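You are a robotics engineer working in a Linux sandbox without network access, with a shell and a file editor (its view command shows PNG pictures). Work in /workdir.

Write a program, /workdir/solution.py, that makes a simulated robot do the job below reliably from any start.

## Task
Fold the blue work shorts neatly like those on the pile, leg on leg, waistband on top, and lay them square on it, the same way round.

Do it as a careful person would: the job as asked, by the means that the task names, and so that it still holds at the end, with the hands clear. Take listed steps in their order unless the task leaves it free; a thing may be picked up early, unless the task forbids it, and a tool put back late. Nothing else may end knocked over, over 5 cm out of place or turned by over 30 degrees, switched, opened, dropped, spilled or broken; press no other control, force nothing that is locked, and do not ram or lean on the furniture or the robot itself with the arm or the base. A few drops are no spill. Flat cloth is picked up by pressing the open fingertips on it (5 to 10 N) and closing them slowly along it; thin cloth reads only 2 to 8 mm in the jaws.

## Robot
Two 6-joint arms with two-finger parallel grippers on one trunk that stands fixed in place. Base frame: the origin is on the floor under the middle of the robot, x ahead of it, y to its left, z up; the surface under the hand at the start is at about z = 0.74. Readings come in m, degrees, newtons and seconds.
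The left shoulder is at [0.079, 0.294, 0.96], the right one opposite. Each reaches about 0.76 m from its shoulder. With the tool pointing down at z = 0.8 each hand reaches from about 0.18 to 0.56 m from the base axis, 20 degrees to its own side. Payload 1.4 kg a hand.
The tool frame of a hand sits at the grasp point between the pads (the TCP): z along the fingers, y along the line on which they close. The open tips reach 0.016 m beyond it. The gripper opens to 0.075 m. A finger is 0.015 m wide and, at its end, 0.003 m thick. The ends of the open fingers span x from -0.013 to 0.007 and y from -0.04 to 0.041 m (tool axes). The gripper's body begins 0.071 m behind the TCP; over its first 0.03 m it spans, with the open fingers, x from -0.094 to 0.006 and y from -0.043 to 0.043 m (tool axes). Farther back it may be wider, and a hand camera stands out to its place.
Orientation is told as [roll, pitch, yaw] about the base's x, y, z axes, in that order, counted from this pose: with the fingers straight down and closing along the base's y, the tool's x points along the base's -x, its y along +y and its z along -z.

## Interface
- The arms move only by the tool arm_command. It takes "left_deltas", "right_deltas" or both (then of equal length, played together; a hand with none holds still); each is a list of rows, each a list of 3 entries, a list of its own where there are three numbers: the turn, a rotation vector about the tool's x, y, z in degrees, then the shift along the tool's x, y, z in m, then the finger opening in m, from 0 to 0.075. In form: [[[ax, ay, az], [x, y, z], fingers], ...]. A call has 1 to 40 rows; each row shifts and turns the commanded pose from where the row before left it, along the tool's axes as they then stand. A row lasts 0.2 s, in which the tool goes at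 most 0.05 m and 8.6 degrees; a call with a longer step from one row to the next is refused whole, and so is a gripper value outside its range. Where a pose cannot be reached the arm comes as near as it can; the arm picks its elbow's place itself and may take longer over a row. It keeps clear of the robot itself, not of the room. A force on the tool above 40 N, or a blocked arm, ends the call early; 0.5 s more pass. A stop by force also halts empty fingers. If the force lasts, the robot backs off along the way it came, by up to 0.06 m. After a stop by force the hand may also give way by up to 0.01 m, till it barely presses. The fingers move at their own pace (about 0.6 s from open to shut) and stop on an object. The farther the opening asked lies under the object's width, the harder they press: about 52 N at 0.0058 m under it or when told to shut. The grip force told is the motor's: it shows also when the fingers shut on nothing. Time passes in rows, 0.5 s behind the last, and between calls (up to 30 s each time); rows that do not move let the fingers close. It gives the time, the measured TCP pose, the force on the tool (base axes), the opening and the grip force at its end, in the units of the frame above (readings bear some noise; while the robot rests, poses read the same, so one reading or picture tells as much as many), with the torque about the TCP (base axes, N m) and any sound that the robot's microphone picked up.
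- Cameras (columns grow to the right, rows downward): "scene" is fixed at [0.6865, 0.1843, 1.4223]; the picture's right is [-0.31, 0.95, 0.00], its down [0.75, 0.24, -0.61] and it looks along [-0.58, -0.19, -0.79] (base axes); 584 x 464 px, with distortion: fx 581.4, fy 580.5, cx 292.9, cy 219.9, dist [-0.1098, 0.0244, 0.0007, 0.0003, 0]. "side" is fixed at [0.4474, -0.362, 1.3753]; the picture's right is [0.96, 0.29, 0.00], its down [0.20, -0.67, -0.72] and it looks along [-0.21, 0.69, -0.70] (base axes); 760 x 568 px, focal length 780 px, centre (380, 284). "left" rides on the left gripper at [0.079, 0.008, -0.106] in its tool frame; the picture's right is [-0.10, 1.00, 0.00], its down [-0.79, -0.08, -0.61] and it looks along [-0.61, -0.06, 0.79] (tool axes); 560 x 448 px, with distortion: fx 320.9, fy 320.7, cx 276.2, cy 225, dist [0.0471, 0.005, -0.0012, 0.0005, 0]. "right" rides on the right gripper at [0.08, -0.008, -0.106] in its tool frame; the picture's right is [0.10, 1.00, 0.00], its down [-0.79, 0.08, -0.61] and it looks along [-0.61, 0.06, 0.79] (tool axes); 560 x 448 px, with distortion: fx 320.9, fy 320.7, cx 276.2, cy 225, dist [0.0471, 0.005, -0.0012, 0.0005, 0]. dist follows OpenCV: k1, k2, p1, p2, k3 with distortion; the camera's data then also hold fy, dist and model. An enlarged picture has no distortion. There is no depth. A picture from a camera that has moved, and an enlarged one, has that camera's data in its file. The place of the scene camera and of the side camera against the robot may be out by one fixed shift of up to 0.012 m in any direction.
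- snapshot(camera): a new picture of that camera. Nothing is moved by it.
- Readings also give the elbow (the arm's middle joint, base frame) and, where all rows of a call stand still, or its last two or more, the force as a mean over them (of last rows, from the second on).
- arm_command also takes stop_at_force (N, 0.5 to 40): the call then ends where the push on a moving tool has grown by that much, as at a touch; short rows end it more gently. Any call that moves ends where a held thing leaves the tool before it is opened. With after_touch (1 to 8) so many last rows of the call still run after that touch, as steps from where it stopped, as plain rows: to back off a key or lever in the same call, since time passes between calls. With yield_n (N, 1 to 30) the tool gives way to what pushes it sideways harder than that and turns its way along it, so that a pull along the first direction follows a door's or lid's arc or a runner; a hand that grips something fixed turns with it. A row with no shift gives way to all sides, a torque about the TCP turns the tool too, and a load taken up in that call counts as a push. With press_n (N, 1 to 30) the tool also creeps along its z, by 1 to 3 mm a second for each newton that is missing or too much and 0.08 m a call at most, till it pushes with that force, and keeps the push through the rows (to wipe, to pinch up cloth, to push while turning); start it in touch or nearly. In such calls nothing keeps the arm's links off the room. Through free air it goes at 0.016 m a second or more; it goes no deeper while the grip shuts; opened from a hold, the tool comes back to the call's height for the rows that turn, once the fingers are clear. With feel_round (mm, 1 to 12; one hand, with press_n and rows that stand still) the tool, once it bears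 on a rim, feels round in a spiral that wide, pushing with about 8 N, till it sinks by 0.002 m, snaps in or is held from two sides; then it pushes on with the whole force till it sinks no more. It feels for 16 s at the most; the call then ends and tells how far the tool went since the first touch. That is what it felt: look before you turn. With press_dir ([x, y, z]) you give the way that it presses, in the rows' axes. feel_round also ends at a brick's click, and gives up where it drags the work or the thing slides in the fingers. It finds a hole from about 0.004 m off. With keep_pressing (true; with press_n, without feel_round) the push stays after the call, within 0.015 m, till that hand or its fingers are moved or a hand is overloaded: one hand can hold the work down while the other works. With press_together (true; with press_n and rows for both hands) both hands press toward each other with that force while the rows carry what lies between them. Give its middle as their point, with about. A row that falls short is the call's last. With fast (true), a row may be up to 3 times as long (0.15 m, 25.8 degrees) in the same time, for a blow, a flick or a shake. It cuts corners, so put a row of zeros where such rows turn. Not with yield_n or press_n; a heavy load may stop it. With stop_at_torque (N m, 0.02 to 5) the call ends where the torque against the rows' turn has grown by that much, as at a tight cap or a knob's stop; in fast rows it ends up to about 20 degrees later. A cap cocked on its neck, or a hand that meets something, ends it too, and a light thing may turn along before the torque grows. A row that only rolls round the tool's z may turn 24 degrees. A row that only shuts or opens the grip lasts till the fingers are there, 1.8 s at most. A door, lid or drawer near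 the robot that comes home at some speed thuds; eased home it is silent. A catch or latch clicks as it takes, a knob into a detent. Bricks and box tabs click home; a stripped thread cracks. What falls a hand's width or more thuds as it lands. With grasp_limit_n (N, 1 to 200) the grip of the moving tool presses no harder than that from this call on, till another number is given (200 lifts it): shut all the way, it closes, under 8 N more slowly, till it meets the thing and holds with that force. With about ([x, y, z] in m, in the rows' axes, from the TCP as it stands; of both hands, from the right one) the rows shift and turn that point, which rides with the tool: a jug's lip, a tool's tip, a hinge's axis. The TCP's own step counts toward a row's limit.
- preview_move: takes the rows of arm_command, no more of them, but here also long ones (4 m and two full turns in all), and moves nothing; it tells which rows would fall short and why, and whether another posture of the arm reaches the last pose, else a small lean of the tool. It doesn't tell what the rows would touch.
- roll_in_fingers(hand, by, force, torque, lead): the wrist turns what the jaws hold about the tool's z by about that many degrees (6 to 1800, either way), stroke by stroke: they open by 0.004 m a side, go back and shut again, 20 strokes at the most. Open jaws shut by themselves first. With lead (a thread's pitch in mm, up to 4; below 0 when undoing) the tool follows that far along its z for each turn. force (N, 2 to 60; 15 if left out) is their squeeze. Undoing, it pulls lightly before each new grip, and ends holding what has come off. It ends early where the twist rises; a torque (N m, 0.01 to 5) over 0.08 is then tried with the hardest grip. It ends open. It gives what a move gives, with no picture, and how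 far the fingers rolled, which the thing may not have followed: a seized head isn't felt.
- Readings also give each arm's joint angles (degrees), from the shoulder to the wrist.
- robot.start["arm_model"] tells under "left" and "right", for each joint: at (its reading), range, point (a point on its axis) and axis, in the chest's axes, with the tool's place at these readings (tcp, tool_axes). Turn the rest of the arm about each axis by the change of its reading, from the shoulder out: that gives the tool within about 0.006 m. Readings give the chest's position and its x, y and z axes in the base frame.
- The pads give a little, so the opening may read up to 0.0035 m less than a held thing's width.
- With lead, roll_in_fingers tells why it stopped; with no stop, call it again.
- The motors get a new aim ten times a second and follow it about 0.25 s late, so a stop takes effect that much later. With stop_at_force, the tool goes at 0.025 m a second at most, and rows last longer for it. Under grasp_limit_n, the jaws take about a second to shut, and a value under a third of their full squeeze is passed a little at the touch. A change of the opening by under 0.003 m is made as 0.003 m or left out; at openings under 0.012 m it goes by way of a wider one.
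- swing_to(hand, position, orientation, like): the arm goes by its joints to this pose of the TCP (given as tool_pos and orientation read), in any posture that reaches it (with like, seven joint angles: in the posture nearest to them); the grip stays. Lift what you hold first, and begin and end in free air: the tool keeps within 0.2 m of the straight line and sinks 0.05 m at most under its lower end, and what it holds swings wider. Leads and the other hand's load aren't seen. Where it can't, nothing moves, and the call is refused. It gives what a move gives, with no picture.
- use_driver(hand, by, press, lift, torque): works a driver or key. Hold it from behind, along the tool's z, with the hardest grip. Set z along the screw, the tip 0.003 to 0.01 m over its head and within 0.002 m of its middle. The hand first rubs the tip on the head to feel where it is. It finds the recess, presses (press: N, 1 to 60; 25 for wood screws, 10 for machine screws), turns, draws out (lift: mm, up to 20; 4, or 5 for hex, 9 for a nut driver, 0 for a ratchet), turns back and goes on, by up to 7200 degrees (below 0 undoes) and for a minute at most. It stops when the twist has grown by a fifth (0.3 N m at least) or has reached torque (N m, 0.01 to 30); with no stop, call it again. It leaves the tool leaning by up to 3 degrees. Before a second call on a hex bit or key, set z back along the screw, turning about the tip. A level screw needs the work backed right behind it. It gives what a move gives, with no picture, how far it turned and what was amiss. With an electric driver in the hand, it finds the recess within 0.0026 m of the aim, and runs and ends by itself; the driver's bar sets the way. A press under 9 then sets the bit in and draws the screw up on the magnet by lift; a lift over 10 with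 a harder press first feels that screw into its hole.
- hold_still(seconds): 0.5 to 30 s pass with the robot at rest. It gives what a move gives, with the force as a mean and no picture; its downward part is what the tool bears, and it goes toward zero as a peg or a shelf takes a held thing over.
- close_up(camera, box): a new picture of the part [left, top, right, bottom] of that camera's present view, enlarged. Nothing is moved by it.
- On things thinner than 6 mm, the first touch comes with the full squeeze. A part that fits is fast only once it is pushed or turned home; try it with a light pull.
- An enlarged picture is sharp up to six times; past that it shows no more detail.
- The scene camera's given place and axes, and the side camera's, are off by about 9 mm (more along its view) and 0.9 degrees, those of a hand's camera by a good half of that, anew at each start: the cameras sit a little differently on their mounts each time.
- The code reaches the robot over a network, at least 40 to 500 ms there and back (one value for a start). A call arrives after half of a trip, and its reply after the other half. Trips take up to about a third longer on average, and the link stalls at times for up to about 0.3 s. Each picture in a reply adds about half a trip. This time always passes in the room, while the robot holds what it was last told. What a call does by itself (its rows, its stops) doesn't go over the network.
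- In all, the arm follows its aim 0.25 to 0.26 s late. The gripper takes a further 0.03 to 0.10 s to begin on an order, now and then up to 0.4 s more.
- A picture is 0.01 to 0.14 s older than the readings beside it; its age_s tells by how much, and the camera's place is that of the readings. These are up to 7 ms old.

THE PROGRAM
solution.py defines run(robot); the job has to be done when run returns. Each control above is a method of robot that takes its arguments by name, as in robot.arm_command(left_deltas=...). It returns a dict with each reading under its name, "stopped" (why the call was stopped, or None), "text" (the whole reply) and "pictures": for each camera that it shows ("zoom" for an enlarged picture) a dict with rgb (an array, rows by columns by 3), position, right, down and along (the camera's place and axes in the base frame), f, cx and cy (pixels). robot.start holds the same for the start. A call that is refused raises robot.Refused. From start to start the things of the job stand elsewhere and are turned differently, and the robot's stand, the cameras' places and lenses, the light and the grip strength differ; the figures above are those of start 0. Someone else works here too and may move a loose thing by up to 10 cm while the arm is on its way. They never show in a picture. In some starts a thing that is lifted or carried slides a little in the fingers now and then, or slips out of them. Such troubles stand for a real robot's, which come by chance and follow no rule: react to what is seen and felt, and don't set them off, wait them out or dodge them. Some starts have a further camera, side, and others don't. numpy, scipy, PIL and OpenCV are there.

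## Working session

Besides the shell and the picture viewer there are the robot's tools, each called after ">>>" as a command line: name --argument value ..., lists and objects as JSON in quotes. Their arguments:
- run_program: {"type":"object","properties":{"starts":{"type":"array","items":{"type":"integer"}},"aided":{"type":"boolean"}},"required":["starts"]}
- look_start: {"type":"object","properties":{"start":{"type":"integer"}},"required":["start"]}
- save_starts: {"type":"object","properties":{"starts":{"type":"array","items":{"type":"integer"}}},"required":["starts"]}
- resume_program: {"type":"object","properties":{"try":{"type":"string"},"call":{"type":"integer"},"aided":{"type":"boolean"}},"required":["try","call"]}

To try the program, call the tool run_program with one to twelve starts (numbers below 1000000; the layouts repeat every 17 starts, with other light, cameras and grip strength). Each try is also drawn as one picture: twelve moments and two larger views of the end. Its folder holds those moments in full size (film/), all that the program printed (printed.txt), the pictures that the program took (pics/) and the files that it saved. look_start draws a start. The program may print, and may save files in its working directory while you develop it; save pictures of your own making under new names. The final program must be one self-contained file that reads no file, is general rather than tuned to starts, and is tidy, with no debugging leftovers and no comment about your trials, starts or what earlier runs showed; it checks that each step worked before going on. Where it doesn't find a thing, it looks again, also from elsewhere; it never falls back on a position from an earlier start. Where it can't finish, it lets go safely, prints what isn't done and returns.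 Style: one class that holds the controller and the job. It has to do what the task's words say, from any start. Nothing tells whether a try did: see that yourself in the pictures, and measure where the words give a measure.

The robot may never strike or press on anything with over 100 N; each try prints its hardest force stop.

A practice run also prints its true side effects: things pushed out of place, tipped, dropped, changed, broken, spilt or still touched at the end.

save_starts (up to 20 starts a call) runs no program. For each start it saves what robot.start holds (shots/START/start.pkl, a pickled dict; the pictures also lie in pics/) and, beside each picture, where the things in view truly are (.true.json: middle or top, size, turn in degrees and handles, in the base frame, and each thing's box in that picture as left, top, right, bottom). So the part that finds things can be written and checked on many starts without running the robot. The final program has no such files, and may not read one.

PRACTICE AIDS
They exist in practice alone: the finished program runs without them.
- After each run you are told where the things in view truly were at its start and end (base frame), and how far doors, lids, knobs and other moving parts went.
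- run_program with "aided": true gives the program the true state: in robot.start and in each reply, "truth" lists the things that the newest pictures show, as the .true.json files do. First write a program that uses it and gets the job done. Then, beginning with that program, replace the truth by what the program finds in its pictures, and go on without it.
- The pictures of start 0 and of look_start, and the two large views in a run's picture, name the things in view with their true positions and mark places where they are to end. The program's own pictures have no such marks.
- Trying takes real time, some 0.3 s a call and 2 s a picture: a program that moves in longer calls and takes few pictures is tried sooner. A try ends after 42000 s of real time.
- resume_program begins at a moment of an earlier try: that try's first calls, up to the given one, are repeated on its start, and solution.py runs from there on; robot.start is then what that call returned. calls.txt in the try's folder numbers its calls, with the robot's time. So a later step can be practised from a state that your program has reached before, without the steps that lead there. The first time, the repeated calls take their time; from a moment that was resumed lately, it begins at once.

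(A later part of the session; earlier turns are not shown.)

```bash
cd /workdir; cat src/a_geometry.py
```

```text
"""Fold the work shorts leg on leg, then across, and lay them square on the pile.

A hand's state is [x, y, z of the fingertips, yaw, lean across the jaws, lean along them].
A pose on the table is [x, y, heading]. Lengths are in m, angles in degrees.
"""
from types import SimpleNamespace

import cv2
import numpy as np
from scipy.linalg import block_diag
from scipy.optimize import least_squares
from scipy.spatial import cKDTree
from scipy.spatial.transform import Rotation as Rot

HANDS = ("left", "right")
LEFT, RIGHT = 0, 1
BOTH = (LEFT, RIGHT)
FIXED = ("scene", "side")
OPEN = 0.075
TABLE = 0.742  # top of one layer of cloth on the table
PILE_TOP = 0.772
# Heights at which a camera sees a thing's outline: on the near side, and on the far side.
HALVED_EDGES = (0.743, 0.748)
PILE_EDGES = (0.744, 0.767)

# Outlines, clockwise: along from the hems to the waistband, and to the left of the centre seam.
HALF = np.array([
    [0.19, 0], [0.186, 0.009], [0.168, 0.017], [0, 0.0355], [0, 0.317], [0.168, 0.303],
    [0.19, 0.288], [0.225, 0.286], [0.265, 0.277], [0.325, 0.259], [0.365, 0.243],
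    [0.405, 0.223], [0.443, 0.199], [0.48, 0.199], [0.48, 0]])
SPREAD = np.r_[HALF, HALF[-2:0:-1] * [1, -1]]
HALVED = HALF[::-1] * [1, -1]
CROSS = 0.21  # where the second fold runs
WAIST = np.array([0.43, 0.172])  # where the left hand takes the waist's edge
# A folded pair, from the corner where its two folds meet.
FOLDED = np.array([
    [0, 0], [0.278, 0], [0.278, -0.199], [0.241, -0.199], [0.202, -0.224], [0.202, -0.317],
    [0.034, -0.303], [0.012, -0.288], [0, -0.287]])

# States of both hands from which the table is first looked at.
SURVEY = np.array([
    [[0.31, 0.28, 0.93, 34, -27, -15], [0.34, -0.27, 1.04, 100, -28, 5]],
    [[0.28, 0.02, 0.96, 45, -19, 6], [0.37, -0.44, 0.93, 49, 14, 34]],
    [[0.30, 0.02, 0.92, -94, 19, 0], [0.30, -0.42, 1.0, -60, 0, 12]],
    [[0.32, 0.45, 0.95, -32, -12, 20], [0.32, 0.0, 0.93, -48, 15, 10]],
    [[0.43, 0.37, 1.0, -78, 8, 24], [0.37, -0.38, 0.98, 49, 10, 30]]])
# The way of a held edge over the centre seam: across and up, in shares of its distance from it.
ARC = np.array([[0.62, 0.62], [0.35, 0.86], [0.03, 1], [-0.17, 0.88], [-0.45, 0.66],
                [-0.74, 0.43], [-0.92, 0.23], [-0.99, 0.07]])
# Smoothing strokes on the halved shorts: where the other hand holds, from, to, and jaw opening.
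STROKES = (([0.22, -0.035], [0.33, -0.125], [0.33, -0.3], OPEN),
           ([0.22, -0.035], [0.2, -0.155], [0.2, -0.33], OPEN),
           ([0.11, -0.09], [0.075, -0.225], [0.02, -0.35], 0.045))
# The way of the held cross fold down to the pile: the length that still hangs, how far the
# pair has still to be drawn, and the share of the slant at which it is laid.
LAY = np.array([[0.295, 0.07, 1], [0.245, 0.07, 1], [0.19, 0.07, 1], [0.13, 0.07, 1],
                [0.078, 0.064, 0.7], [0.042, 0.06, 0.35], [0.02, 0.057, 0]])

# The robot's shape, as balls [x, y, z, radius] on upper arm, forearm, wrist and hand.
DOWN = np.diag([-1.0, 1.0, -1.0])
TIPS = np.array([-0.003, 0, 0.016])
SHOULDERS = np.array([[0.06, 0.3, 0.96], [0.06, -0.3, 0.96]])
ARM_BALLS = np.array([
    [0, 0, 0.255, 0.055], [-0.007, 0, 0.157, 0.052], [-0.049, 0, 0.03, 0.081],
    [-0.034, 0, 0.125, 0.036], [-0.014, 0, 0.192, 0.037], [0, 0, 0.253, 0.052],
    [-0.066, 0, 0.074, 0.037], [0.025, 0, 0.076, 0.025]])
HAND_BALLS = np.array([
    [-0.045, 0, -0.155, 0.034], [-0.043, 0, -0.198, 0.031], [-0.084, 0.051, -0.062, 0.014],
    [-0.084, -0.051, -0.062, 0.014], [-0.015, 0.035, -0.09, 0.016], [-0.015, -0.035, -0.09, 0.016],
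    [0.097, 0, -0.12, 0.008], [0.048, 0, -0.125, 0.01], [0.08, 0, -0.108, 0.02],
    [-0.05, 0, -0.06, 0.015], [0, 0.04, -0.012, 0.01], [0, -0.04, -0.012, 0.01]])
BALLS = np.r_[ARM_BALLS, HAND_BALLS]
BALL_LINK = np.array([0, 0, 1, 1, 1, 1, 2, 2] + [3] * len(HAND_BALLS))
MARGIN = 0.02

# Spread of the errors that the survey measures.
JOINT_SIGMA = np.radians([0.7, 0.7, 0.7, 3.5, 3.5, 3.5])
SHIFT_SIGMA = 0.005
MOUNT_SIGMA = np.radians(0.6)
FIXED_SIGMA = np.array([0.012, 0.012, 0.012, 0.007, 0.007, 0.007])
UNKNOWNS = 36  # twelve for each arm and six for each fixed camera


class Slipped(RuntimeError):
    """The cloth has left a hand."""


def unit(angle):
    return np.array([np.cos(np.radians(angle)), np.sin(np.radians(angle))])


def heading(vector):
    return np.degrees(np.arctan2(vector[..., 1], vector[..., 0]))


def place(pose, points):
    """Points of a thing that lies at pose, in base coordinates."""
    return np.asarray(points, float) @ [unit(pose[2]), unit(pose[2] + 90)] + pose[:2]


def local(pose, points):
    """The inverse of place."""
    return (np.asarray(points)[..., :2] - pose[:2]) @ np.c_[unit(pose[2]), unit(pose[2] + 90)]


def half_width(along):
    return np.interp(along, *HALF[4:-1].T)


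def trace(outline, step=0.004):
    """Evenly spaced points on an outline, and their outward normals."""
    points, normals = [], []
    for a, b in zip(outline, np.roll(outline, -1, 0)):
        length = np.linalg.norm(b - a)
        n = int(np.ceil(length / step))
        points.append(a + np.outer((np.arange(n) + 0.5) / n, b - a))
        normals.append(np.tile([a[1] - b[1], b[0] - a[0]], (n, 1)) / length)
    return np.concatenate(points), np.concatenate(normals)


def raised(states, height):
    return states + height * np.array([0, 0, 1, 0, 0, 0])


def rotation(vectors):
    return Rot.from_rotvec(vectors.reshape(-1, 3)).as_matrix().reshape(vectors.shape + (3,))


def tool_axes(states):
    angles = states[..., 3:].reshape(-1, 3) * [1, 1, -1]
    axes = Rot.from_euler("ZXY", angles, degrees=True).as_matrix() @ DOWN
    return axes.reshape(states.shape[:-1] + (3, 3))


def state_of(tips, axes):
    return np.r_[tips, Rot.from_matrix(axes @ DOWN).as_euler("ZXY", degrees=True) * [1, 1, -1]]


def box_distance(offsets, half_sizes):
    outside = np.abs(offsets) - half_sizes
    return np.linalg.norm(np.maximum(outside, 0), axis=-1) + np.minimum(outside.max(-1), 0)


def linkage(hand, tips, axes):
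    """Inverse kinematics: origins and axes of the links, and the room left in each joint."""
    upper, fore, neck = 0.264, 0.2522, 0.074
    up = np.array([0, 0, 1.0])
    tcp = tips - axes @ TIPS
    wrist = tcp - axes @ [0.0434, 0, 0.1665] - SHOULDERS[hand]
    azimuth = np.arctan2(wrist[..., 1], wrist[..., 0])
    out = np.stack([np.cos(azimuth), np.sin(azimuth), 0 * azimuth], -1)
    side = np.cross(up, out)
    fingers = axes[..., 2]
    pitch = np.arctan2((fingers * out).sum(-1), fingers[..., 2]) % (2 * np.pi)
    far = (wrist * out).sum(-1) - 0.02 - neck * np.sin(pitch)
    high = wrist[..., 2] - neck * np.cos(pitch)
    span = np.hypot(far, high)
    bend = np.arccos(np.clip((span ** 2 - upper ** 2 - fore ** 2) / (2 * upper * fore), -1, 1))
    lift = np.arctan2(far, high) - np.arctan2(fore * np.sin(bend), upper + fore * np.cos(bend))
    origins, frames = [SHOULDERS[hand] + 0.02 * out], []
    for angle, length in ((lift, upper), (lift + bend, fore), (pitch, neck)):
        along = np.sin(angle)[..., None] * out + np.cos(angle)[..., None] * up
        frames.append(np.stack([np.cross(side, along), side, along], -1))
        origins.append(origins[-1] + length * along)
    elbow = np.degrees(bend) + 13.77
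    nod = np.degrees(pitch - lift) - elbow
    sway = np.degrees(np.arcsin(np.clip((fingers * side).sum(-1), -1, 1)))
    roll = heading(np.einsum("...i,...ij->...j", frames[2][..., 0], axes))
    room = np.stack([125 - np.abs(np.degrees(azimuth)), np.degrees(lift) + 70, 170 - elbow,
                     89 - np.abs(nod), 87 - np.abs(sway), 120 - np.abs(roll)], -1)
    return SimpleNamespace(
        origins=np.stack(origins[:3] + [tcp], -2), frames=np.stack(frames + [axes], -3),
        pivots=np.stack([SHOULDERS[hand] + 0 * out] + origins + origins[3:], -2),
        hinges=np.stack([up + 0 * out, side, side, side, frames[2][..., 0], fingers], -2),
        room=np.concatenate([0.003 * room, 0.523 - span[..., None]], -1))


def jacobian(hand, tips, axes):
    """Turn and shift of the fingertips for each radian of each joint."""
    arm = linkage(hand, tips, axes)
    shift = np.cross(arm.hinges, tips[..., None, :] - arm.pivots)
    return np.concatenate([arm.hinges, shift], -1).swapaxes(-1, -2)


def trunk_distance(centres):
    """Distance from the robot's platform and from the feet of its arms."""
    platform = box_distance(centres - [-0.2, 0, 0.834], [0.362, 0.427, 0.04])
    foot = np.abs(centres - [0.06, 0, 0.92]) - [0, 0.3, 0.06]
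    foot[..., 2] = np.maximum(foot[..., 2], 0)
    return np.minimum(platform, np.linalg.norm(foot, axis=-1) - 0.065)


def project(view, points):
    """Pixels at which a camera sees these points; far outside where it can't see them."""
    seen = (points - view.centre) @ view.axes.T
    flat = seen[:, :2] / np.maximum(seen[:, 2:], 1e-3)
    x, y = flat.T
    r2 = x * x + y * y
    k1, k2, p1, p2, k3 = view.distortion
    bent = flat * (1 + r2 * (k1 + r2 * (k2 + r2 * k3)))[:, None]
    bent += np.c_[2 * p1 * x * y + p2 * (r2 + 2 * x * x), p1 * (r2 + 2 * y * y) + 2 * p2 * x * y]
    pixels = bent * np.diag(view.lens)[:2] + view.lens[:2, 2]
    pixels[(seen[:, 2] < 0.01) | (r2 > 2.5)] = -1e4
    return pixels


def rays_at(view, pixels):
    """Directions, in the camera's axes, of these pixels."""
    if not len(pixels):
        return np.zeros((0, 3))
    flat = cv2.undistortPoints(pixels.reshape(-1, 1, 2), view.lens, view.distortion)[:, 0]
    return np.c_[flat, np.ones(len(flat))]


def look_up(mask, pixels):
    column, row = np.round(pixels).astype(int).T
    inside = (column >= 0) & (row >= 0) & (column < mask.shape[1]) & (row < mask.shape[0])
    return inside & mask[np.clip(row, 0, mask.shape[0] - 1), np.clip(column, 0, mask.shape[1] - 1)]


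def blueness(image):
    return (image[..., 2] - image[..., 0]) / (image[..., 2] + image[..., 0] + 10)


def make_view(picture):
    """A picture's camera, where it shows blue cloth and bare table, and the edges between them."""
    image = cv2.GaussianBlur(picture["rgb"], (0, 0), 0.9).astype(np.float32)
    blue, bright = blueness(image), image.max(2)
    green = (image[..., 1] - image[..., 2]) / (image[..., 1] + image[..., 2] + 10)
    cloth = (blue > 0.11) & (green < -0.03)
    wood = (blue < -0.1) & (image[..., 0] > image[..., 1])
    if wood.any():
        wood &= bright > 0.42 * np.percentile(bright[wood], 70)
    view = SimpleNamespace(
        lens=np.array([[picture["f"], 0, picture["cx"]],
                       [0, picture.get("fy", picture["f"]), picture["cy"]], [0, 0, 1.0]]),
        distortion=np.array(picture.get("dist", np.zeros(5)), float),
        axes=np.array([picture["right"], picture["down"], picture["along"]]),
        centre=np.array(picture["position"], float),
        cloth=cloth, wood=wood, bright=bright)
    solid = (blue > 0) & (cv2.dilate(cloth.astype(np.uint8), np.ones((5, 5))) > 0)
    solid = cv2.morphologyEx(solid.astype(np.uint8), cv2.MORPH_OPEN, np.ones((3, 3)))
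    rim = solid > cv2.erode(solid, cv2.getStructuringElement(cv2.MORPH_CROSS, (3, 3)))
    slope_y, slope_x = np.gradient(cv2.GaussianBlur(solid.astype(np.float32), (0, 0), 2.5))
    normals = -np.c_[slope_x[rim], slope_y[rim]]
    normals /= np.linalg.norm(normals, axis=1, keepdims=True) + 1e-9
    pixels = np.argwhere(rim)[:, ::-1] + 0.5 * normals
    clean = look_up(wood, pixels + 4 * normals) & look_up(cloth, pixels - 4 * normals)
    pixels, normals = pixels[clean][::3], normals[clean][::3]
    view.edges = rays_at(view, pixels)
    view.beside = rays_at(view, pixels + np.c_[normals[:, 1], -normals[:, 0]])
    return view


def nudged(view, error):
    """The view with its camera turned about its pivot by error[:3] and shifted by error[3:]."""
    turn = rotation(error[:3])
    centre = view.pivot + turn @ (view.centre - view.pivot) + error[3:]
    changes = dict(axes=view.axes @ turn.T, centre=centre, pivot=view.pivot + error[3:])
    return SimpleNamespace(**{**vars(view), **changes})


def on_level(view, rays, height):
    """Where rays meet a level, and how deep in the view that is."""
    rays = rays @ view.axes
    depth = (height - view.centre[2]) / np.minimum(rays[:, 2], -0.05)
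    return view.centre[:2] + rays[:, :2] * depth[:, None], depth


def search(views, outline, height, headings, leftmost=0.7):
    """The pose at which an outline best covers cloth that has bare table around it."""
    cell = 0.008
    xs, ys = np.arange(0, 1, cell), np.arange(-1.1, leftmost + 0.08, cell)
    grid = np.stack(np.meshgrid(xs, ys, [height], indexing="ij"), -1).reshape(-1, 3)
    votes = np.zeros(len(grid), np.float32)
    for view in views:
        pixels = project(view, grid)
        votes += look_up(view.cloth, pixels).astype(int) - look_up(view.wood, pixels)
    votes = np.clip(votes, -1, 1).reshape(len(xs), len(ys))
    found = []
    for angle in headings:
        corners = place([0, 0, angle], outline)
        origin = corners.min(0) - 5 * cell
        corners = np.round((corners - origin) / cell).astype(np.int32)
        shape = cv2.fillPoly(np.zeros(corners.max(0) + 6, np.float32), [corners[:, ::-1]], 1)
        shape = 3 * shape - 2 * cv2.dilate(shape, np.ones((9, 9)))
        scores = cv2.matchTemplate(votes, shape, cv2.TM_CCORR)
        i, j = np.unravel_index(scores.argmax(), scores.shape)
        found.append((scores[i, j], xs[i] - origin[0], ys[j] - origin[1], angle))
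    return np.array(max(found)[1:])


def fit(views, outline, pose, heights=(TABLE, TABLE), part=None, doubt=(0.05, 10), learn=False):
    """Match an outline, or a part of it, with the edges in the views.

    heights are those of the edges that face a camera and of those that face away. With learn,
    the errors of arms and cameras are found too. The result has the pose, these errors, the
    share of the outline that was seen, and the share that lies on bare table instead of cloth.
    """
    points, normals = trace(outline)
    if part is not None:
        keep = part(points)
        points, normals = points[keep], normals[keep]
    tree = cKDTree(np.c_[points, 0.06 * normals])
    spread = np.array([doubt[0], doubt[0], doubt[1]])
    shared = 3 + UNKNOWNS * learn
    x = np.zeros(shared + 6 * len(views))
    steps = np.r_[1e-4, 1e-4, 0.01, np.full(6, 1e-4)]

    def lay(view, rays, height, change):
        ground, depth = on_level(nudged(view, change[3:]), rays, height)
        return local(pose + change[:3], ground), depth

    gates = np.array([0.06, 0.04, 0.025, 0.015, 0.01, 0.007])
    for gate in np.repeat(gates[gates <= max(1.3 * doubt[0], 0.025)], 2):
        hessian, gradient, matched, settled = np.eye(len(x)), x.copy(), [np.ones((1, 2))], []
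        for i, view in enumerate(views):
            basis = np.zeros((9, len(x)))
            basis[:3, :3] = np.diag(spread)
            basis[3:, 3:shared] = view.errors[:, :shared - 3]
            basis[3:, shared + 6 * i:shared + 6 * i + 6] = np.diag(view.noise)
            change = basis @ x
            settled.append(nudged(view, change[3:]))
            edges, depth = lay(view, view.edges, heights[0], change)
            tangent = lay(view, view.beside, heights[0], change)[0] - edges
            outward = tangent[:, ::-1] * [1, -1]
            outward /= np.linalg.norm(outward, axis=1, keepdims=True) + 1e-12
            sight = edges - local(pose + change[:3], view.centre)
            height = np.where((outward * sight).sum(1) < 0, *heights)
            edges = lay(view, view.edges, height, change)[0]
            near = tree.query(np.c_[edges, 0.06 * outward])[1]
            good = np.linalg.norm(edges - points[near], axis=1) < gate + 0.002
            good &= ((outward * normals[near]).sum(1) > 0.5) & (depth < 1.2)
            near, depth = near[good], depth[good]
            laid = [lay(view, view.edges[good], height[good], change + step)[0]
                    for step in np.r_[[np.zeros(9)], np.diag(steps)]]
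            gaps = ((np.array(laid) - points[near]) * normals[near]).sum(-1)
            slope = (gaps[1:] - gaps[0]).T / steps @ basis
            weight = 150 * depth / view.lens[0, 0] / (0.0015 + 0.003 * depth) ** 2
            weight /= 1 + (3 * gaps[0] / gate) ** 2
            hessian += slope.T @ (slope * weight[:, None])
            gradient += slope.T @ (weight * gaps[0])
            matched.append(edges[good])
        x -= np.linalg.solve(hessian, gradient)
    pose = pose + spread * x[:3]
    seen = (cKDTree(np.concatenate(matched)).query(points)[0] < 0.008).mean()
    inner = np.c_[place(pose, points - 0.023 * normals), np.full(len(points), heights[1])]
    bare = max(look_up(view.wood, project(view, inner)).mean() for view in settled)
    return SimpleNamespace(pose=pose, errors=x[3:shared], seen=seen, bare=bare)


def without(view, points):
    """The view without the edges whose rays pass near these points."""
    rays = view.edges @ view.axes
    rays /= np.linalg.norm(rays, axis=1, keepdims=True)
    passing = np.linalg.norm(np.cross(rays[:, None], points - view.centre), axis=-1)
    keep = passing.min(1, initial=1) > 0.045
    view.edges, view.beside = view.edges[keep], view.beside[keep]
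    return view


def overhang(view, pose):
    """How far cloth sticks out beyond a folded pair at pose: left, far, right and near."""
    edges = local(pose, on_level(view, view.edges, PILE_TOP + 0.008)[0])
    points, normals = trace(FOLDED)
    distance, near = cKDTree(points).query(edges)
    beyond = ((edges - points[near]) * normals[near]).sum(1)
    sides = np.round(heading(normals[near]) / -90 + 1) % 4
    beyond = [np.sort(beyond[(sides == side) & (distance < 0.12)]) for side in range(4)]
    return np.array([each[-4] if len(each) > 8 else np.nan for each in beyond])
```

```bash
cd /workdir; cat src/b_control.py
```

```text
class ShortsFolder:
    def __init__(self, robot):
        self.robot = robot
        self.last = robot.start
        self.grip = [OPEN, OPEN]
        self.bias = np.zeros(UNKNOWNS)
        self.anchor = [jacobian(hand, *self.reading(hand))[3:] for hand in BOTH]
        self.mount = np.zeros((2, 3))
        self.pile = None

    # Where the hands are, as read and in truth.

    def reading(self, hand):
        name = HANDS[hand]
        axes = Rot.from_euler("xyz", self.last[name + "_orientation"], degrees=True).as_matrix()
        return self.last[name + "_tool_pos"] + axes @ DOWN @ TIPS, axes @ DOWN

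    def arm_errors(self, hand, tips, axes):
        """How each unknown turns the hand about its fingertips and shifts them."""
        joints = jacobian(hand, tips, axes)
        joints[..., 3:, :] -= self.anchor[hand]
        errors = np.zeros(joints.shape[:-1] + (UNKNOWNS,))
        errors[..., 12 * hand:12 * hand + 6] = joints * JOINT_SIGMA
        errors[..., 3:, 12 * hand + 6:12 * hand + 9] = SHIFT_SIGMA * np.eye(3)
        return errors

    def now(self):
        """The true states of both hands."""
        states = []
        for hand in BOTH:
            tips, axes = self.reading(hand)
            error = self.arm_errors(hand, tips, axes) @ self.bias
            states.append(state_of(tips + error[3:], rotation(error[:3]) @ axes))
        return np.array(states)

    def as_read(self, hand, states, rounds=4):
        """The fingertips and axes that the robot reads when the hand is truly in these states."""
        true_tips, true_axes = states[..., :3], tool_axes(states)
        tips, axes = true_tips, true_axes
        for _ in range(rounds):
            error = self.arm_errors(hand, tips, axes) @ self.bias
            tips, axes = true_tips - error[..., 3:], rotation(-error[..., :3]) @ true_axes
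        return tips, axes

    def holds(self, hand):
        return self.grip[hand] == 0 and self.last[HANDS[hand] + "_grip_width"] > 0.0008

    # Planning.

    def clearances(self, states, headroom):
        """What is left to the joints' limits, the robot itself, the table and the pile."""
        gaps, arms = [], []
        for hand in BOTH:
            own = states[..., hand, :]
            arm = linkage(hand, *self.as_read(hand, own, rounds=2))
            centres = arm.origins[..., BALL_LINK, :] + np.einsum(
                "...kij,kj->...ki", arm.frames[..., BALL_LINK, :, :], BALLS[:, :3])
            true = own[..., None, :3] + (HAND_BALLS[:, :3] - TIPS) @ tool_axes(own).swapaxes(-1, -2)
            body, radii = true[..., :-2, :], HAND_BALLS[:-2, 3]
            nearest = [trunk_distance(centres[..., 6:, :]) - BALLS[6:, 3] + 0.003,
                       trunk_distance(true) - HAND_BALLS[:, 3] + 0.012,
                       body[..., 2] - radii - TABLE - headroom + MARGIN]
            if self.pile is not None:
                offsets = np.concatenate([local(self.pile, body), body[..., 2:] - PILE_TOP], -1)
                middle, half_sizes = [0.139, -0.158, -0.1], [0.139, 0.158, 0.1]
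                nearest.append(box_distance(offsets - middle, half_sizes) - radii + 0.005)
            gaps += [arm.room] + [gap.min(-1, keepdims=True) for gap in nearest]
            arms.append(centres)
        apart = np.linalg.norm(arms[0][..., None, :] - arms[1][..., None, :, :], axis=-1)
        gaps.append((apart - BALLS[:, 3, None] - BALLS[:, 3]).min(-1) - 0.006)
        return np.concatenate(gaps, -1)

    def plan(self, wanted, weights, smooth=0.0, tie=None, headroom=0.015):
        """The clear path nearest to the wanted one, both as [step, hand, state].

        weights are the costs of a centimetre or a degree of deviation, smooth those of a change
        in the deviation from step to step, and tie gives further terms to be kept near zero.
        """
        wanted = np.array(wanted, float)
        n = len(wanted)
        scale = np.array([0.01, 0.01, 0.01, 1, 1, 1])
        change = np.kron(np.diff(np.eye(n), axis=0), np.eye(12))
        change *= np.broadcast_to(smooth, (n - 1, 2, 6)).reshape(-1, 1)
        stiffness = change.T @ change + np.diag(np.broadcast_to(weights, wanted.shape).ravel() ** 2)
        probes = 0.05 * np.tile(np.eye(13, 12, -1), n)

        def path(deviation):
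            return wanted + deviation.reshape(deviation.shape[:-1] + wanted.shape) * scale

        def faults(deviation):
            terms = gain * np.maximum(MARGIN - self.clearances(path(deviation), headroom), 0)
            return terms if tie is None else np.concatenate([terms, tie(path(deviation))], -1)

        def cost(deviation):
            return deviation @ stiffness @ deviation + (faults(deviation) ** 2).sum()

        x = np.zeros(12 * n)
        for gain in (6e2, 2e3, 8e3):
            damping, least = 0.3, cost(x)
            for _ in range(30):
                terms = faults(x + probes)
                slope = (terms[1:] - terms[0]).transpose(1, 2, 0) / 0.05
                hessian = stiffness + block_diag(*(slope.transpose(0, 2, 1) @ slope))
                gradient = stiffness @ x + np.einsum("imk,im->ik", slope, terms[0]).ravel()
                gained = 0
                for _ in range(8):
                    trial = x - np.linalg.solve(hessian + damping * np.eye(len(x)), gradient)
                    gained = least - cost(trial)
                    if gained > 0:
                        x, least, damping = trial, least - gained, damping / 3
                        break
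                    damping *= 4
                if gained <= 2e-3 * least:
                    break
        return path(x)

    def plan_hands(self, hands, wanted, weights, headroom=0.015):
        """The states in which these hands are as near to wanted as they can be; others stay."""
        moving = np.isin(BOTH, hands)[:, None]
        wanted = np.where(moving, wanted, self.now())
        return self.plan([wanted], np.where(moving, weights, 300), headroom=headroom)[0]

    # Moving.

    def send(self, rows, openings, hands, **options):
        """One call of arm_command. Tells whether all of its rows were played."""
        for hand in hands:
            tips, axes = self.reading(hand)
            tcp, deltas = tips - axes @ TIPS, []
            for tips, turned, opening in zip(*self.as_read(hand, rows[:, hand]), openings):
                turn = Rot.from_matrix(axes.T @ turned).as_rotvec(degrees=True)
                shift = axes.T @ (tips - turned @ TIPS - tcp)
                deltas.append([turn.tolist(), shift.tolist(), float(opening[hand])])
                tcp, axes = tips - turned @ TIPS, turned
            options[HANDS[hand] + "_deltas"] = deltas
            self.grip[hand] = openings[-1][hand]
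        self.last = self.robot.arm_command(**options)
        return not self.last["stopped"] and "out of reach" not in self.last["text"]

    def play(self, path, hands=BOTH, speed=0.04, opening=None, settle=0, **options):
        """Go through the states of a path. After a stop that met nothing, go on to the rest."""
        path, hands = np.array(path), list(hands)
        openings = self.grip.copy() if opening is None else [opening] * 2
        stops = 0
        while True:
            rows, ahead, here = [], [], self.now()
            for i, there in enumerate(path):
                far = np.linalg.norm(there[hands, :3] - here[hands, :3], axis=1).max()
                turn = tool_axes(here[hands]).swapaxes(1, 2) @ tool_axes(there[hands])
                n = int(max(far / speed, np.degrees(Rot.from_matrix(turn).magnitude().max()) / 7)) + 1
                rows += list(np.linspace(here, there, n + 1)[1:])
                ahead += [i] * n
                here = there
            rows = np.array(rows + [here] * settle)[:40]
            complete = self.send(rows, [openings] * len(rows), hands, **options)
            if complete and len(ahead) <= 40:
                return
            stops += not complete
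            if stops > 3 or "force" in (self.last["stopped"] or ""):
                raise RuntimeError("an arm was stopped on its way")
            off = np.abs((rows - self.now())[:len(ahead), hands] * [1, 1, 1, 0.002, 0.002, 0.002])
            reached = ahead[min(off.sum((1, 2)).argmin() + 1, len(ahead) - 1)]
            path = path[min(reached + (stops > 1), len(path) - 1):]

    def make_good(self, states, hands=BOTH):
        """Make up for what the arms' sag and friction have left of the way to states."""
        for _ in range(2):
            if np.abs(self.now() - states)[list(hands), :3].max() > 0.005:
                self.play([states], hands, settle=1)

    def travel(self, goal, hands=BOTH, opening=None, height=0.84):
        """Go to goal through free air, not lower than height on the way."""
        start = self.now()
        moving = np.isin(BOTH, hands)
        share = np.clip(np.linspace(-0.125, 1.125, 9), 0, 1)[:, None, None] * moving[:, None]
        wanted = start + (np.array(goal) - start) * share
        wanted[1:-1, moving, 2] = np.maximum(wanted[1:-1, moving, 2], height)
        weights = np.tile([0.5, 0.5, 2, 0.2, 0.2, 0.2], (9, 2, 1))
        weights[[1, -2], :, :2] = 3
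        weights[[0, -1]] = weights[:, ~moving] = 300
        path = self.plan(wanted, weights, [1, 1, 1, 0.4, 0.4, 0.4])
        self.play(path[1:], hands, 0.044, opening, settle=1)

    def press(self, hand, force, rows=None, openings=None):
        """Play rows with one hand while it pushes straight down."""
        rows = np.array([self.now()] * 3) if rows is None else rows
        openings = [self.grip[hand]] * len(rows) if openings is None else openings
        down = -tool_axes(self.now()[hand])[2]
        return self.send(rows, np.c_[openings, openings], [hand], press_n=force,
                         press_dir=down.tolist())

    def touch(self, hand, states, force):
        """Bring the fingertips down on the cloth at states, until they sink no more."""
        self.play([raised(states, 0.008)], [hand], 0.025, settle=1)
        for _ in range(4):
            before = self.now()[hand, 2]
            self.press(hand, force)
            height = self.now()[hand, 2]
            if before - height < 0.003 or height < states[hand, 2] - 0.003 < before - 0.006:
                return

    def gather(self, hand, force, fixed_finger=0):
        """Shut the jaws slowly along the cloth. The left (1) or right (-1) finger may stay put."""
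        for _ in range(3):
            width, states = self.last[HANDS[hand] + "_grip_width"], self.now()
            openings = np.r_[np.arange(width - 0.005, 0.011, -0.005), 0]
            rows = np.array([states] * len(openings))
            travel = np.maximum(width - np.maximum(openings, 0.006), 0) / 2 * fixed_finger
            rows[:, hand, :2] += np.outer(travel, unit(states[hand, 3] + 90))
            rows[1:-1:2, hand, :2] += 0.0004 * unit(states[hand, 3])
            if self.press(hand, force, rows, openings):
                break
        return self.holds(hand)

    def slide(self, hand, states, shift, force=4):
        """Press the fingertips on the cloth at states, and drag it along by shift."""
        self.travel(raised(states, 0.03), [hand], 0.04, max(0.83, states[hand, 2] + 0.06))
        self.touch(hand, states, force)
        goal = self.now()
        goal[hand, :2] += shift
        goal = self.plan_hands([hand], goal, [8, 8, 300, 0.3, 100, 0.3], 0.03)
        self.press(hand, force, np.linspace(self.now(), goal, int(np.hypot(*shift) / 0.012) + 2))
        self.play([goal], [hand], settle=1)
        self.rise([hand], 0.12)

    def rise(self, hands, height=0.06):
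        path = raised(self.now(), height * np.outer([0.3, 1], np.isin(BOTH, hands))[..., None])
        weights = np.where(np.isin(BOTH, hands)[:, None], [1, 1, 5, 0.3, 0.3, 0.3], 300)
        self.play(self.plan(path, weights), hands, 0.03)

    # Seeing.

    def view(self, camera, picture):
        """A picture as a view from where its camera truly is, as far as that is known."""
        view = make_view(picture)
        view.camera = camera
        if camera in HANDS:
            hand = HANDS.index(camera)
            view.pivot, view.tool = self.reading(hand)
            view.centre = view.centre + view.tool @ self.mount[hand]
            view.errors = self.arm_errors(hand, view.pivot, view.tool)
            view.errors[:3, 12 * hand + 9:12 * hand + 12] = MOUNT_SIGMA * view.tool
            view.noise = np.array([0.005, 0.005, 0.005, 0.002, 0.002, 0.002])
        else:
            view.pivot = view.centre
            view.errors = FIXED_SIGMA[:, None] * np.eye(6, UNKNOWNS, 24 + 6 * FIXED.index(camera))
            view.noise = np.array([0.002, 0.002, 0.002, 0.001, 0.001, 0.001])
        return nudged(view, view.errors @ self.bias)

    def look(self, *cameras):
        cameras = [c for c in cameras or HANDS + FIXED if c in self.robot.start["pictures"]]
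        return [self.view(c, self.robot.snapshot(camera=c)["pictures"][c]) for c in cameras]

    def mount_shift(self, views):
        """How far a hand's camera sits from its told place, judged by the open fingertips."""
        view = views[0]
        corners = np.array([[0.007, side * (OPEN / 2 + 0.0028), 0.016] for side in (-1, 1)])
        corners = view.pivot + (corners - TIPS) @ view.tool.T
        # Only the fingers are dark in all the pictures.
        bright = np.sort([each.bright for each in views], axis=0)[-2]
        found = []
        for left, top in np.round(project(view, corners)).astype(int) - 60:
            patch = bright[top:top + 120, left:left + 120]
            dark = patch < (np.percentile(patch, 1) + np.percentile(patch[:20], 15)) / 2
            dark = cv2.morphologyEx(dark.astype(np.uint8), cv2.MORPH_OPEN, np.ones((3, 3)))
            count, labels, stats, _ = cv2.connectedComponentsWithStats(dark)
            if count < 2:
                return np.zeros(3)
            rows, columns = np.nonzero(labels == 1 + stats[1:, cv2.CC_STAT_AREA].argmax())
            found.append([left + columns[rows < rows.min() + 3].mean(), top + rows.min()])
        result = least_squares(lambda d: (project(view, corners - view.tool @ d) - found).ravel(),
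                               np.zeros(3), x_scale=0.001)
        return result.x if result.cost < 15 and np.linalg.norm(result.x) < 0.03 else np.zeros(3)
```

```bash
cd /workdir; cat src/c_job.py
```

```text
    def find(self, outline, pose, part=None, heights=(TABLE, TABLE)):
        """Where a thing lies now. If it isn't near pose, look for it from other places."""
        views = self.look()
        found = fit(views, outline, pose, heights, part)
        for states in SURVEY[::-1]:
            if found.seen > 0.3 and found.bare < 0.12:
                return found.pose
            free = [hand for hand in BOTH if not self.holds(hand)]
            self.travel(self.plan_hands(free, states, [1, 1, 1, 0.2, 0.2, 0.2]), free, height=0.9)
            views = views[-4:] + self.look()
            guess = search(views, outline, heights[1], pose[2] + np.arange(-30, 31, 5))
            found = max((fit(views, outline, start, heights, part) for start in (pose, guess)),
                        key=lambda result: result.seen - 2 * result.bare)
        raise RuntimeError("the shorts or the pile don't lie as they should")

    def look_at(self, hands, spots, yaws):
        """Take the hands' cameras to where they look down on these spots."""
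        wanted = self.now()
        for hand, spot, yaw in zip(hands, spots, yaws):
            wanted[hand] = [*spot, 1.0, yaw, 0, -18]
        goal = self.plan_hands(hands, wanted, [0.6, 0.6, 1.5, 0.1, 0.2, 0.15])
        self.travel(goal, hands, OPEN, 0.87)

    def survey(self):
        """Find the shorts and the pile, and measure the errors of arms and cameras by them."""
        for _ in range(3):
            self.bias[:], self.mount[:], views = 0, 0, []
            for states in SURVEY:
                self.travel(states, opening=OPEN, height=0.9)
                views += self.look(*HANDS)
            views += self.look(*FIXED)
            for hand in BOTH:
                own = [view for view in views if view.camera == HANDS[hand]]
                self.mount[hand] = self.mount_shift(own)
                for view in own:
                    view.centre = view.centre + view.tool @ self.mount[hand]
            guess = search(views, SPREAD, TABLE, np.arange(-30, 31, 5))
            found = fit(views, SPREAD, guess, doubt=(0.08, 10), learn=True)
            if found.seen > 0.7 and found.bare < 0.1:
                self.bias = found.errors
                views = [nudged(view, view.errors @ self.bias) for view in views]
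                self.pile = self.find_pile(views, found.pose)
                return found.pose
        raise RuntimeError("no spread shorts were found")

    def find_pile(self, views, shorts):
        beside = place(shorts, SPREAD)[:, 1].min()
        guess = search(views, FOLDED, PILE_TOP, np.arange(-20, 21, 5), beside)
        return fit(views, FOLDED, guess, PILE_EDGES).pose

    # Taking hold.

    def aim(self, hand, pose, spot, yaw, opening, finger, lean=25):
        """The states for a pinch whose finger that stays put is as near to spot as it can be."""
        states = self.now()
        states[hand, 3] = pose[2] + yaw
        for _ in range(2):
            middle = place(pose, spot) - finger * opening / 2 * unit(states[hand, 3] + 90)
            states[hand] = [*middle, TABLE, pose[2] + yaw, 0, lean]
            states = self.plan_hands([hand], states, [8, 8, 300, 0.3, 100, 0.15], 0.035)
        return states

    def finger_spot(self, hand, states, pose, opening, finger):
        return local(pose, states[hand, :2] + finger * opening / 2 * unit(states[hand, 3] + 90))

    def take(self, hand, pose, part, spot, yaw, opening):
        """Pinch up the spread shorts with the right finger at spot; gives the spot it holds."""
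        for attempt in range(4):
            states = self.aim(hand, pose, spot, yaw, opening, -1)
            states[hand, 2] += 0.05
            self.travel(states, [hand], opening, 0.83)
            found = fit(self.look(), SPREAD, pose, part=part, doubt=(0.01, 2))
            if found.bare < 0.15:
                self.touch(hand, self.aim(hand, found.pose, spot, yaw, opening, -1), 7 + attempt)
                held = self.finger_spot(hand, self.now(), found.pose, opening, -1)
                if self.gather(hand, 7 + attempt, -1):
                    return held
                self.play([self.now()], [hand], opening=opening)
                opening = min(opening + 0.01, OPEN)
            self.rise([hand], 0.12)
            pose = self.find(SPREAD, pose, part)
        raise RuntimeError("the " + HANDS[hand] + " hand gets no hold of the shorts")

    def draw_near(self, pose):
        """Slide shorts that lie far off toward the robot, until the left hand reaches the waist."""
        for _ in range(3):
            excess = np.linalg.norm(place(pose, WAIST) - SHOULDERS[LEFT, :2]) - 0.608
            if excess < 0.018:
                return pose
            self.slide(RIGHT, self.aim(RIGHT, pose, [0.065, 0.085], 60, 0, 0), [-excess, 0])
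            self.travel(SURVEY[-1], [RIGHT], OPEN, 0.88)
            pose = self.find(SPREAD, pose - [0.8 * excess, 0, 0])
        raise RuntimeError("the shorts can't be drawn into reach")

    def take_hem(self, pose):
        """The right hand takes the left leg's outer corner, after sliding it into reach."""
        def corner(points):
            return (points[:, 0] < 0.12) & (points[:, 1] > 0.22)

        spot, yaw, opening = np.array([0.065, 0.297]), 72, 0.06
        for _ in range(3):
            states = self.aim(RIGHT, pose, spot, yaw, opening, -1)
            short = spot[1] - self.finger_spot(RIGHT, states, pose, opening, -1)[1]
            if short < 0.015:
                break
            shift = (short + 0.03) * unit(pose[2] - 78)
            self.slide(RIGHT, states, shift)
            pose = self.find(SPREAD, pose + np.r_[0.8 * shift, 0], corner)
        return self.take(RIGHT, pose, corner, spot, yaw, opening)

    def take_waist(self, pose, hem):
        """The right hand makes room, and the left one takes the waist's edge."""
        def waist(points):
            return (points[:, 0] > 0.3) & (points[:, 1] > -0.05)

        wanted = self.now()
        wanted[LEFT] = [*place(pose, WAIST), TABLE, pose[2] - 15, 0, 30]
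        wanted[RIGHT, :3] = *place(pose, [hem[0] + 0.005, 0.21]), TABLE + 0.05
        goal = self.plan([wanted], [[8, 8, 300, 0.3, 100, 0.3], [3, 0.8, 3, 0.1, 0.2, 0.1]],
                         headroom=0.035)[0]
        self.rise([RIGHT], 0.02)
        self.play([goal], [RIGHT], 0.025)
        self.keep_hold([RIGHT])
        return self.take(LEFT, pose, waist, WAIST, -20, 0.045)

    def keep_hold(self, hands):
        if not all(self.holds(hand) for hand in hands):
            raise Slipped("the cloth has slipped out of the fingers")

    # The first fold.

    def arc(self, base, held, start):
        """The path on which the hands take the held edge over to the other side of base."""
        share = np.linspace(0, 1, len(ARC))
        wanted = np.zeros((len(ARC), 2, 6))
        # The fold takes up some cloth, so the edge is put down a little short of the other one.
        short = np.clip(1.4 * share - 0.1, 0, 1)[:, None, None] * self.SHORT
        for hand, (along, across) in enumerate(held):
            spots = np.c_[along + 0 * share, across * ARC[:, 0]] + short[:, hand]
            wanted[:, hand, :2] = place(base, spots)
            wanted[:, hand, 2] = TABLE + across * ARC[:, 1] - short[:, hand, 1] * ARC[:, 1]
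            wanted[:, hand, 3] = start[hand, 3] + (base[2] - start[hand, 3]) * share
            wanted[:, hand, 4] = 30 * share
            wanted[:, hand, 5] = start[hand, 5] * (1 - share * (hand == RIGHT))
        weights = np.tile([2, 1.5, 2, 0.12, 0.1, 0.08], (len(ARC), 2, 1))
        weights[-2:] = [8, 8, 8, 0.2, 0.2, 0.08]
        return self.plan(wanted, weights, [1, 1, 1, 0.3, 0.3, 0.3])

    def find_base(self, base, doubt):
        """Where the right half lies while the hands hold up the left one."""
        seam = np.c_[place(base, [[0.48, 0], [0, 0.035]]), [TABLE, TABLE]]
        sheet = np.linspace(*np.linspace(seam, self.now()[:, :3], 7)[1:].swapaxes(0, 1), 12)
        views = [without(view, sheet.reshape(-1, 3)) for view in self.look()]
        return fit(views, SPREAD, base, part=lambda points: points[:, 1] < -0.01, doubt=doubt).pose

    def fold_leg_on_leg(self, pose):
        """Fold the left half over on the right one; gives the pose of the halved shorts."""
        nearest = max(0.2, pose[0] - 0.065)
        pose = self.draw_near(pose)
        hem = self.take_hem(pose)
        held, start = np.array([self.take_waist(pose, hem), hem]), self.now()

        def stretch(base):
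            return np.linalg.norm(place(base, held[LEFT] * [1, -1]) - SHOULDERS[LEFT, :2])

        goal = np.array([nearest, max(pose[1], 0.04 + 0.35 * pose[1]), 0])
        while stretch(goal) > 0.67 and goal[2] < 30:
            goal[2] += 1
        for _ in range(3):
            here, there = self.now(), self.arc(goal, held, start)[0]
            between = here + (there - here) * [0.15, 0.15, 0.55, 0.4, 0.4, 0.4]
            weights = np.array([300, 1, 300])[:, None, None] * [1, 1, 1, 0.2, 0.2, 0.2]
            self.play(self.plan([here, between, there], weights, 0.1)[1:], speed=0.03, settle=1)
            self.keep_hold(BOTH)
            base = self.find_base(goal - [0, 0.01, 0.2 * goal[2]], (0.03, 6))
            if stretch(base) < 0.7:
                break
            goal[2] += 6
        self.play(self.arc(base, held, start)[1:5], speed=0.03, settle=1)
        self.keep_hold(BOTH)
        base = self.find_base(base, (0.015, 3))
        self.play(self.arc(base, held, start)[5:], speed=0.025, settle=1)
        self.play([self.now()], opening=0.05, settle=1)
        self.rise(BOTH, 0.07)
        return self.find_halved(base)

    def find_halved(self, pose):
        spots = place(pose, [[0.33, 0.08], [0.05, -0.25]])
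        self.look_at(BOTH, spots, [pose[2] - 70, pose[2]])
        return self.find(HALVED, pose, heights=HALVED_EDGES)

    def smooth_edge(self, pose):
        """The left hand holds the cloth down while the right one strokes the top layer outward."""
        held = None
        for hold, start, end, opening in STROKES:
            hands = [RIGHT] if hold == held else BOTH
            if held and hold != held:
                self.rise([LEFT], 0.04)
            spots = place(pose, [hold, start])
            wanted = np.c_[spots, [[TABLE, pose[2] - 80, 0, 30], [TABLE, pose[2] - 90, 0, -10]]]
            weights = [[8, 8, 300, 0.2, 100, 0.2], [8, 2, 300, 0.3, 100, 0.15]]
            states = self.plan_hands(hands, wanted, weights, 0.035)
            self.travel(raised(states, 0.03), hands, opening, 0.8 if held else 0.84)
            for hand in hands:
                self.touch(hand, states, (5, 2)[hand])
            held, stroke = hold, np.array([self.now()] * 5)
            way = place(pose, end) - stroke[0, RIGHT, :2]
            room = local(self.pile, stroke[0, RIGHT])[1] - 0.04
            way *= min(1, room / -(way @ unit(self.pile[2] + 90)))
            stroke[:, RIGHT, :2] += np.outer([0, 0.05, 0.35, 0.7, 1], way)
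            stroke[:, RIGHT, 2] += 0.006
            stroke = self.plan(stroke, [[300] * 6, [8, 2, 300, 0.3, 100, 0.15]], 0.3)
            self.play(stroke, [RIGHT], 0.02)
            self.rise([RIGHT], 0.06)
        self.rise([LEFT], 0.06)
        return self.find_halved(pose)

    # The second fold.

    def take_across(self, pose):
        """Pinch up both layers at both ends of the second fold; gives the spots held."""
        for attempt in range(3):
            spots = place(pose, [[CROSS, -0.028], [CROSS, self.INSET - half_width(CROSS)]])
            wanted = np.c_[spots, [[TABLE + 0.003, pose[2] - 90, 0, lean] for lean in (35, 0)]]
            states = self.plan([wanted], [20, 20, 300, 1, 100, 0.2], headroom=0.035)[0]
            self.travel(raised(states, 0.04), opening=OPEN)
            if fit(self.look(), HALVED, pose, HALVED_EDGES, doubt=(0.005, 1)).bare < 0.15:
                for hand in BOTH:
                    self.touch(hand, states, 7 + attempt)
                held = local(pose, self.now())
                if all(self.gather(hand, 7 + attempt) for hand in (RIGHT, LEFT)):
                    return held
                self.play([self.now()], opening=OPEN, settle=1)
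                self.rise(BOTH)
            pose = self.find_halved(pose)
        raise RuntimeError("the hands get no hold of the halved shorts")

    def lay_states(self, pose, slant, held):
        """The states along LAY for a pair that is to lie at pose, drawn taut on the way.

        It is laid on a slant, its left edge first, which keeps the left hand within its reach.
        """
        slant = slant * LAY[:, 2]
        wanted = np.zeros((len(LAY), 2, 6))
        for hand, across in enumerate(held[:, 1]):
            hanging = (np.array([LAY[:, 0], held[LEFT, 1] - across + 0 * slant]) * unit(slant)).sum(0)
            spots = ((hanging - 0.045) * unit(slant)).T + np.outer(LAY[:, 1], [1, 0])
            spots[:, 1] += across + self.SHIFT
            wanted[:, hand, :2] = place(pose, spots)
            wanted[:, hand, 2] = PILE_TOP + hanging
            wanted[:, hand, 3] = pose[2] - 90 + slant
            wanted[:, hand, 4] = np.linspace(0, 35, len(LAY))
            wanted[:, hand, 5] = (35, 0)[hand] + slant
        return wanted

    def landing(self, held):
        """The pose nearest to the pile's, and then the least slant, within the left hand's reach."""
        for tow in np.arange(0, 0.25, 0.01):
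            pose = self.pile + np.r_[tow * unit(self.pile[2] + self.TOW), 0]
            for slant in range(self.SLANT, 44, 2):
                tips = self.lay_states(pose, slant, held)[:, LEFT, :3]
                if np.linalg.norm(tips - SHOULDERS[LEFT], axis=1).max() < self.REACH:
                    return pose, slant
        raise RuntimeError("the pile lies out of reach")

    def carry_path(self, lay, held):
        """Up from the table, over the pile, and down toward the robot, with the fold kept taut."""
        span = np.linalg.norm(held[LEFT] - held[RIGHT])

        def taut(states):
            line = states[..., RIGHT, :3] - states[..., LEFT, :3]
            slack = np.linalg.norm(line, axis=-1, keepdims=True) - span
            twist = states[..., 3] - heading(line)[..., None]
            return np.concatenate([3000 * slack, [0.2, 0.5] * twist], -1)

        start = self.now()
        up = start + (lay[0] - start) * np.array([0, 0, 0.03, 0.12, 0.3, 0.55, 0.8])[:, None, None]
        up[..., 2] += np.array([0, 0.05, 0.13, 0.19, 0.22, 0.15, 0.07])[:, None]
        wanted = np.r_[up[1:], lay]
        weights = np.tile([0.4, 0.4, 3, 0, 0.12, 0.15], (len(wanted), 2, 1))
        weights[0, :, :3], weights[-len(lay):, :, :3] = 3, 10
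        path = self.plan(wanted, weights, [1.5, 1.5, 3, 0.5, 0.5, 0.5], taut)
        return path[:len(up)], path[len(up):]

    def look_at_pile(self):
        self.look_at([RIGHT], [place(self.pile, [0.13, -0.06])], [self.pile[2] - 90])

    def fold_onto_pile(self, pose):
        """Lift the halved shorts by the second fold, and lay them on the pile legs first."""
        self.look_at_pile()
        self.pile = self.find(FOLDED, self.pile, heights=PILE_EDGES)
        held = self.take_across(pose)
        pose, slant = self.landing(held)
        carry, lay = self.carry_path(self.lay_states(pose, slant, held), held)
        self.play(carry, speed=0.035, settle=3)
        self.make_good(carry[-1])
        self.keep_hold(BOTH)
        self.play(lay[:3], speed=0.025)
        self.play(lay[3:], speed=0.025, settle=1)
        self.make_good(lay[-1])
        self.let_go([LEFT])
        if local(self.pile, pose)[1] > 0.001:
            self.tow(local(self.pile, pose))
        pinch = self.now()
        self.let_go([RIGHT])
        self.travel(self.plan_hands([LEFT], SURVEY[-1], 1), [LEFT], OPEN, 0.88)
        self.pat(pinch[RIGHT, :2])

    def tow(self, offset):
        """The right hand draws the pair the rest of the way; the cloth trails it a little."""
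        across = offset[1] + min(0.015, 0.4 * offset[1])
        shifts = -np.array([[0, self.LATERAL * across], [offset[0], across]])
        path = np.array([self.now()] * 2)
        path[:, RIGHT, :2] += place([0, 0, self.pile[2]], shifts)
        path = self.plan(path, [[300] * 6, [10, 10, 10, 0.2, 0.2, 0.2]])
        self.play(path, [RIGHT], 0.015, settle=1)
        self.make_good(path[-1], [RIGHT])
        self.keep_hold([RIGHT])

    def over_pile(self, spot, yaw):
        """The states in which the right fingertips are on the pair at spot."""
        wanted = [*spot, PILE_TOP + 0.012, self.pile[2] + yaw, 0, 0]
        return self.plan_hands([RIGHT], wanted, [8, 8, 300, 0.3, 100, 0.3])

    def pat(self, spot):
        """Press down what a pinch has left standing."""
        states = self.over_pile(spot, -90)
        self.travel(raised(states, 0.04), [RIGHT], 0.015)
        self.touch(RIGHT, states, 6)
        self.rise([RIGHT], 0.08)

    def let_go(self, hands):
        self.play([self.now()], hands, opening=0.06, settle=1)
        self.rise(hands, 0.07)

    def square_up(self):
        """See how far the pair sticks out over the pile, and slide its waistband into line."""
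        for attempt in range(3):
            self.look_at_pile()
            beyond = overhang(self.look("right")[0], self.pile)
            if not beyond[0] > 0.014 or attempt == 2:
                return beyond
            states = self.over_pile(place(self.pile, [0.235, -0.11]), 0)
            self.slide(RIGHT, states, min(beyond[0], 0.04) * unit(self.pile[2] - 90), 3)

    def run(self):
        try:
            pose = self.fold_leg_on_leg(self.survey())
            self.fold_onto_pile(self.smooth_edge(pose))
            self.square_up()
        except (RuntimeError, self.robot.Refused) as trouble:
            print("Not done:", trouble)

    SHORT = np.array([[0, 0.01], [-0.008, 0.028]])
    INSET, SHIFT, TOW, SLANT, REACH, LATERAL = 0.022, -0.004, 46, 8, 0.772, 0


def run(robot):
    ShortsFolder(robot).run()
```

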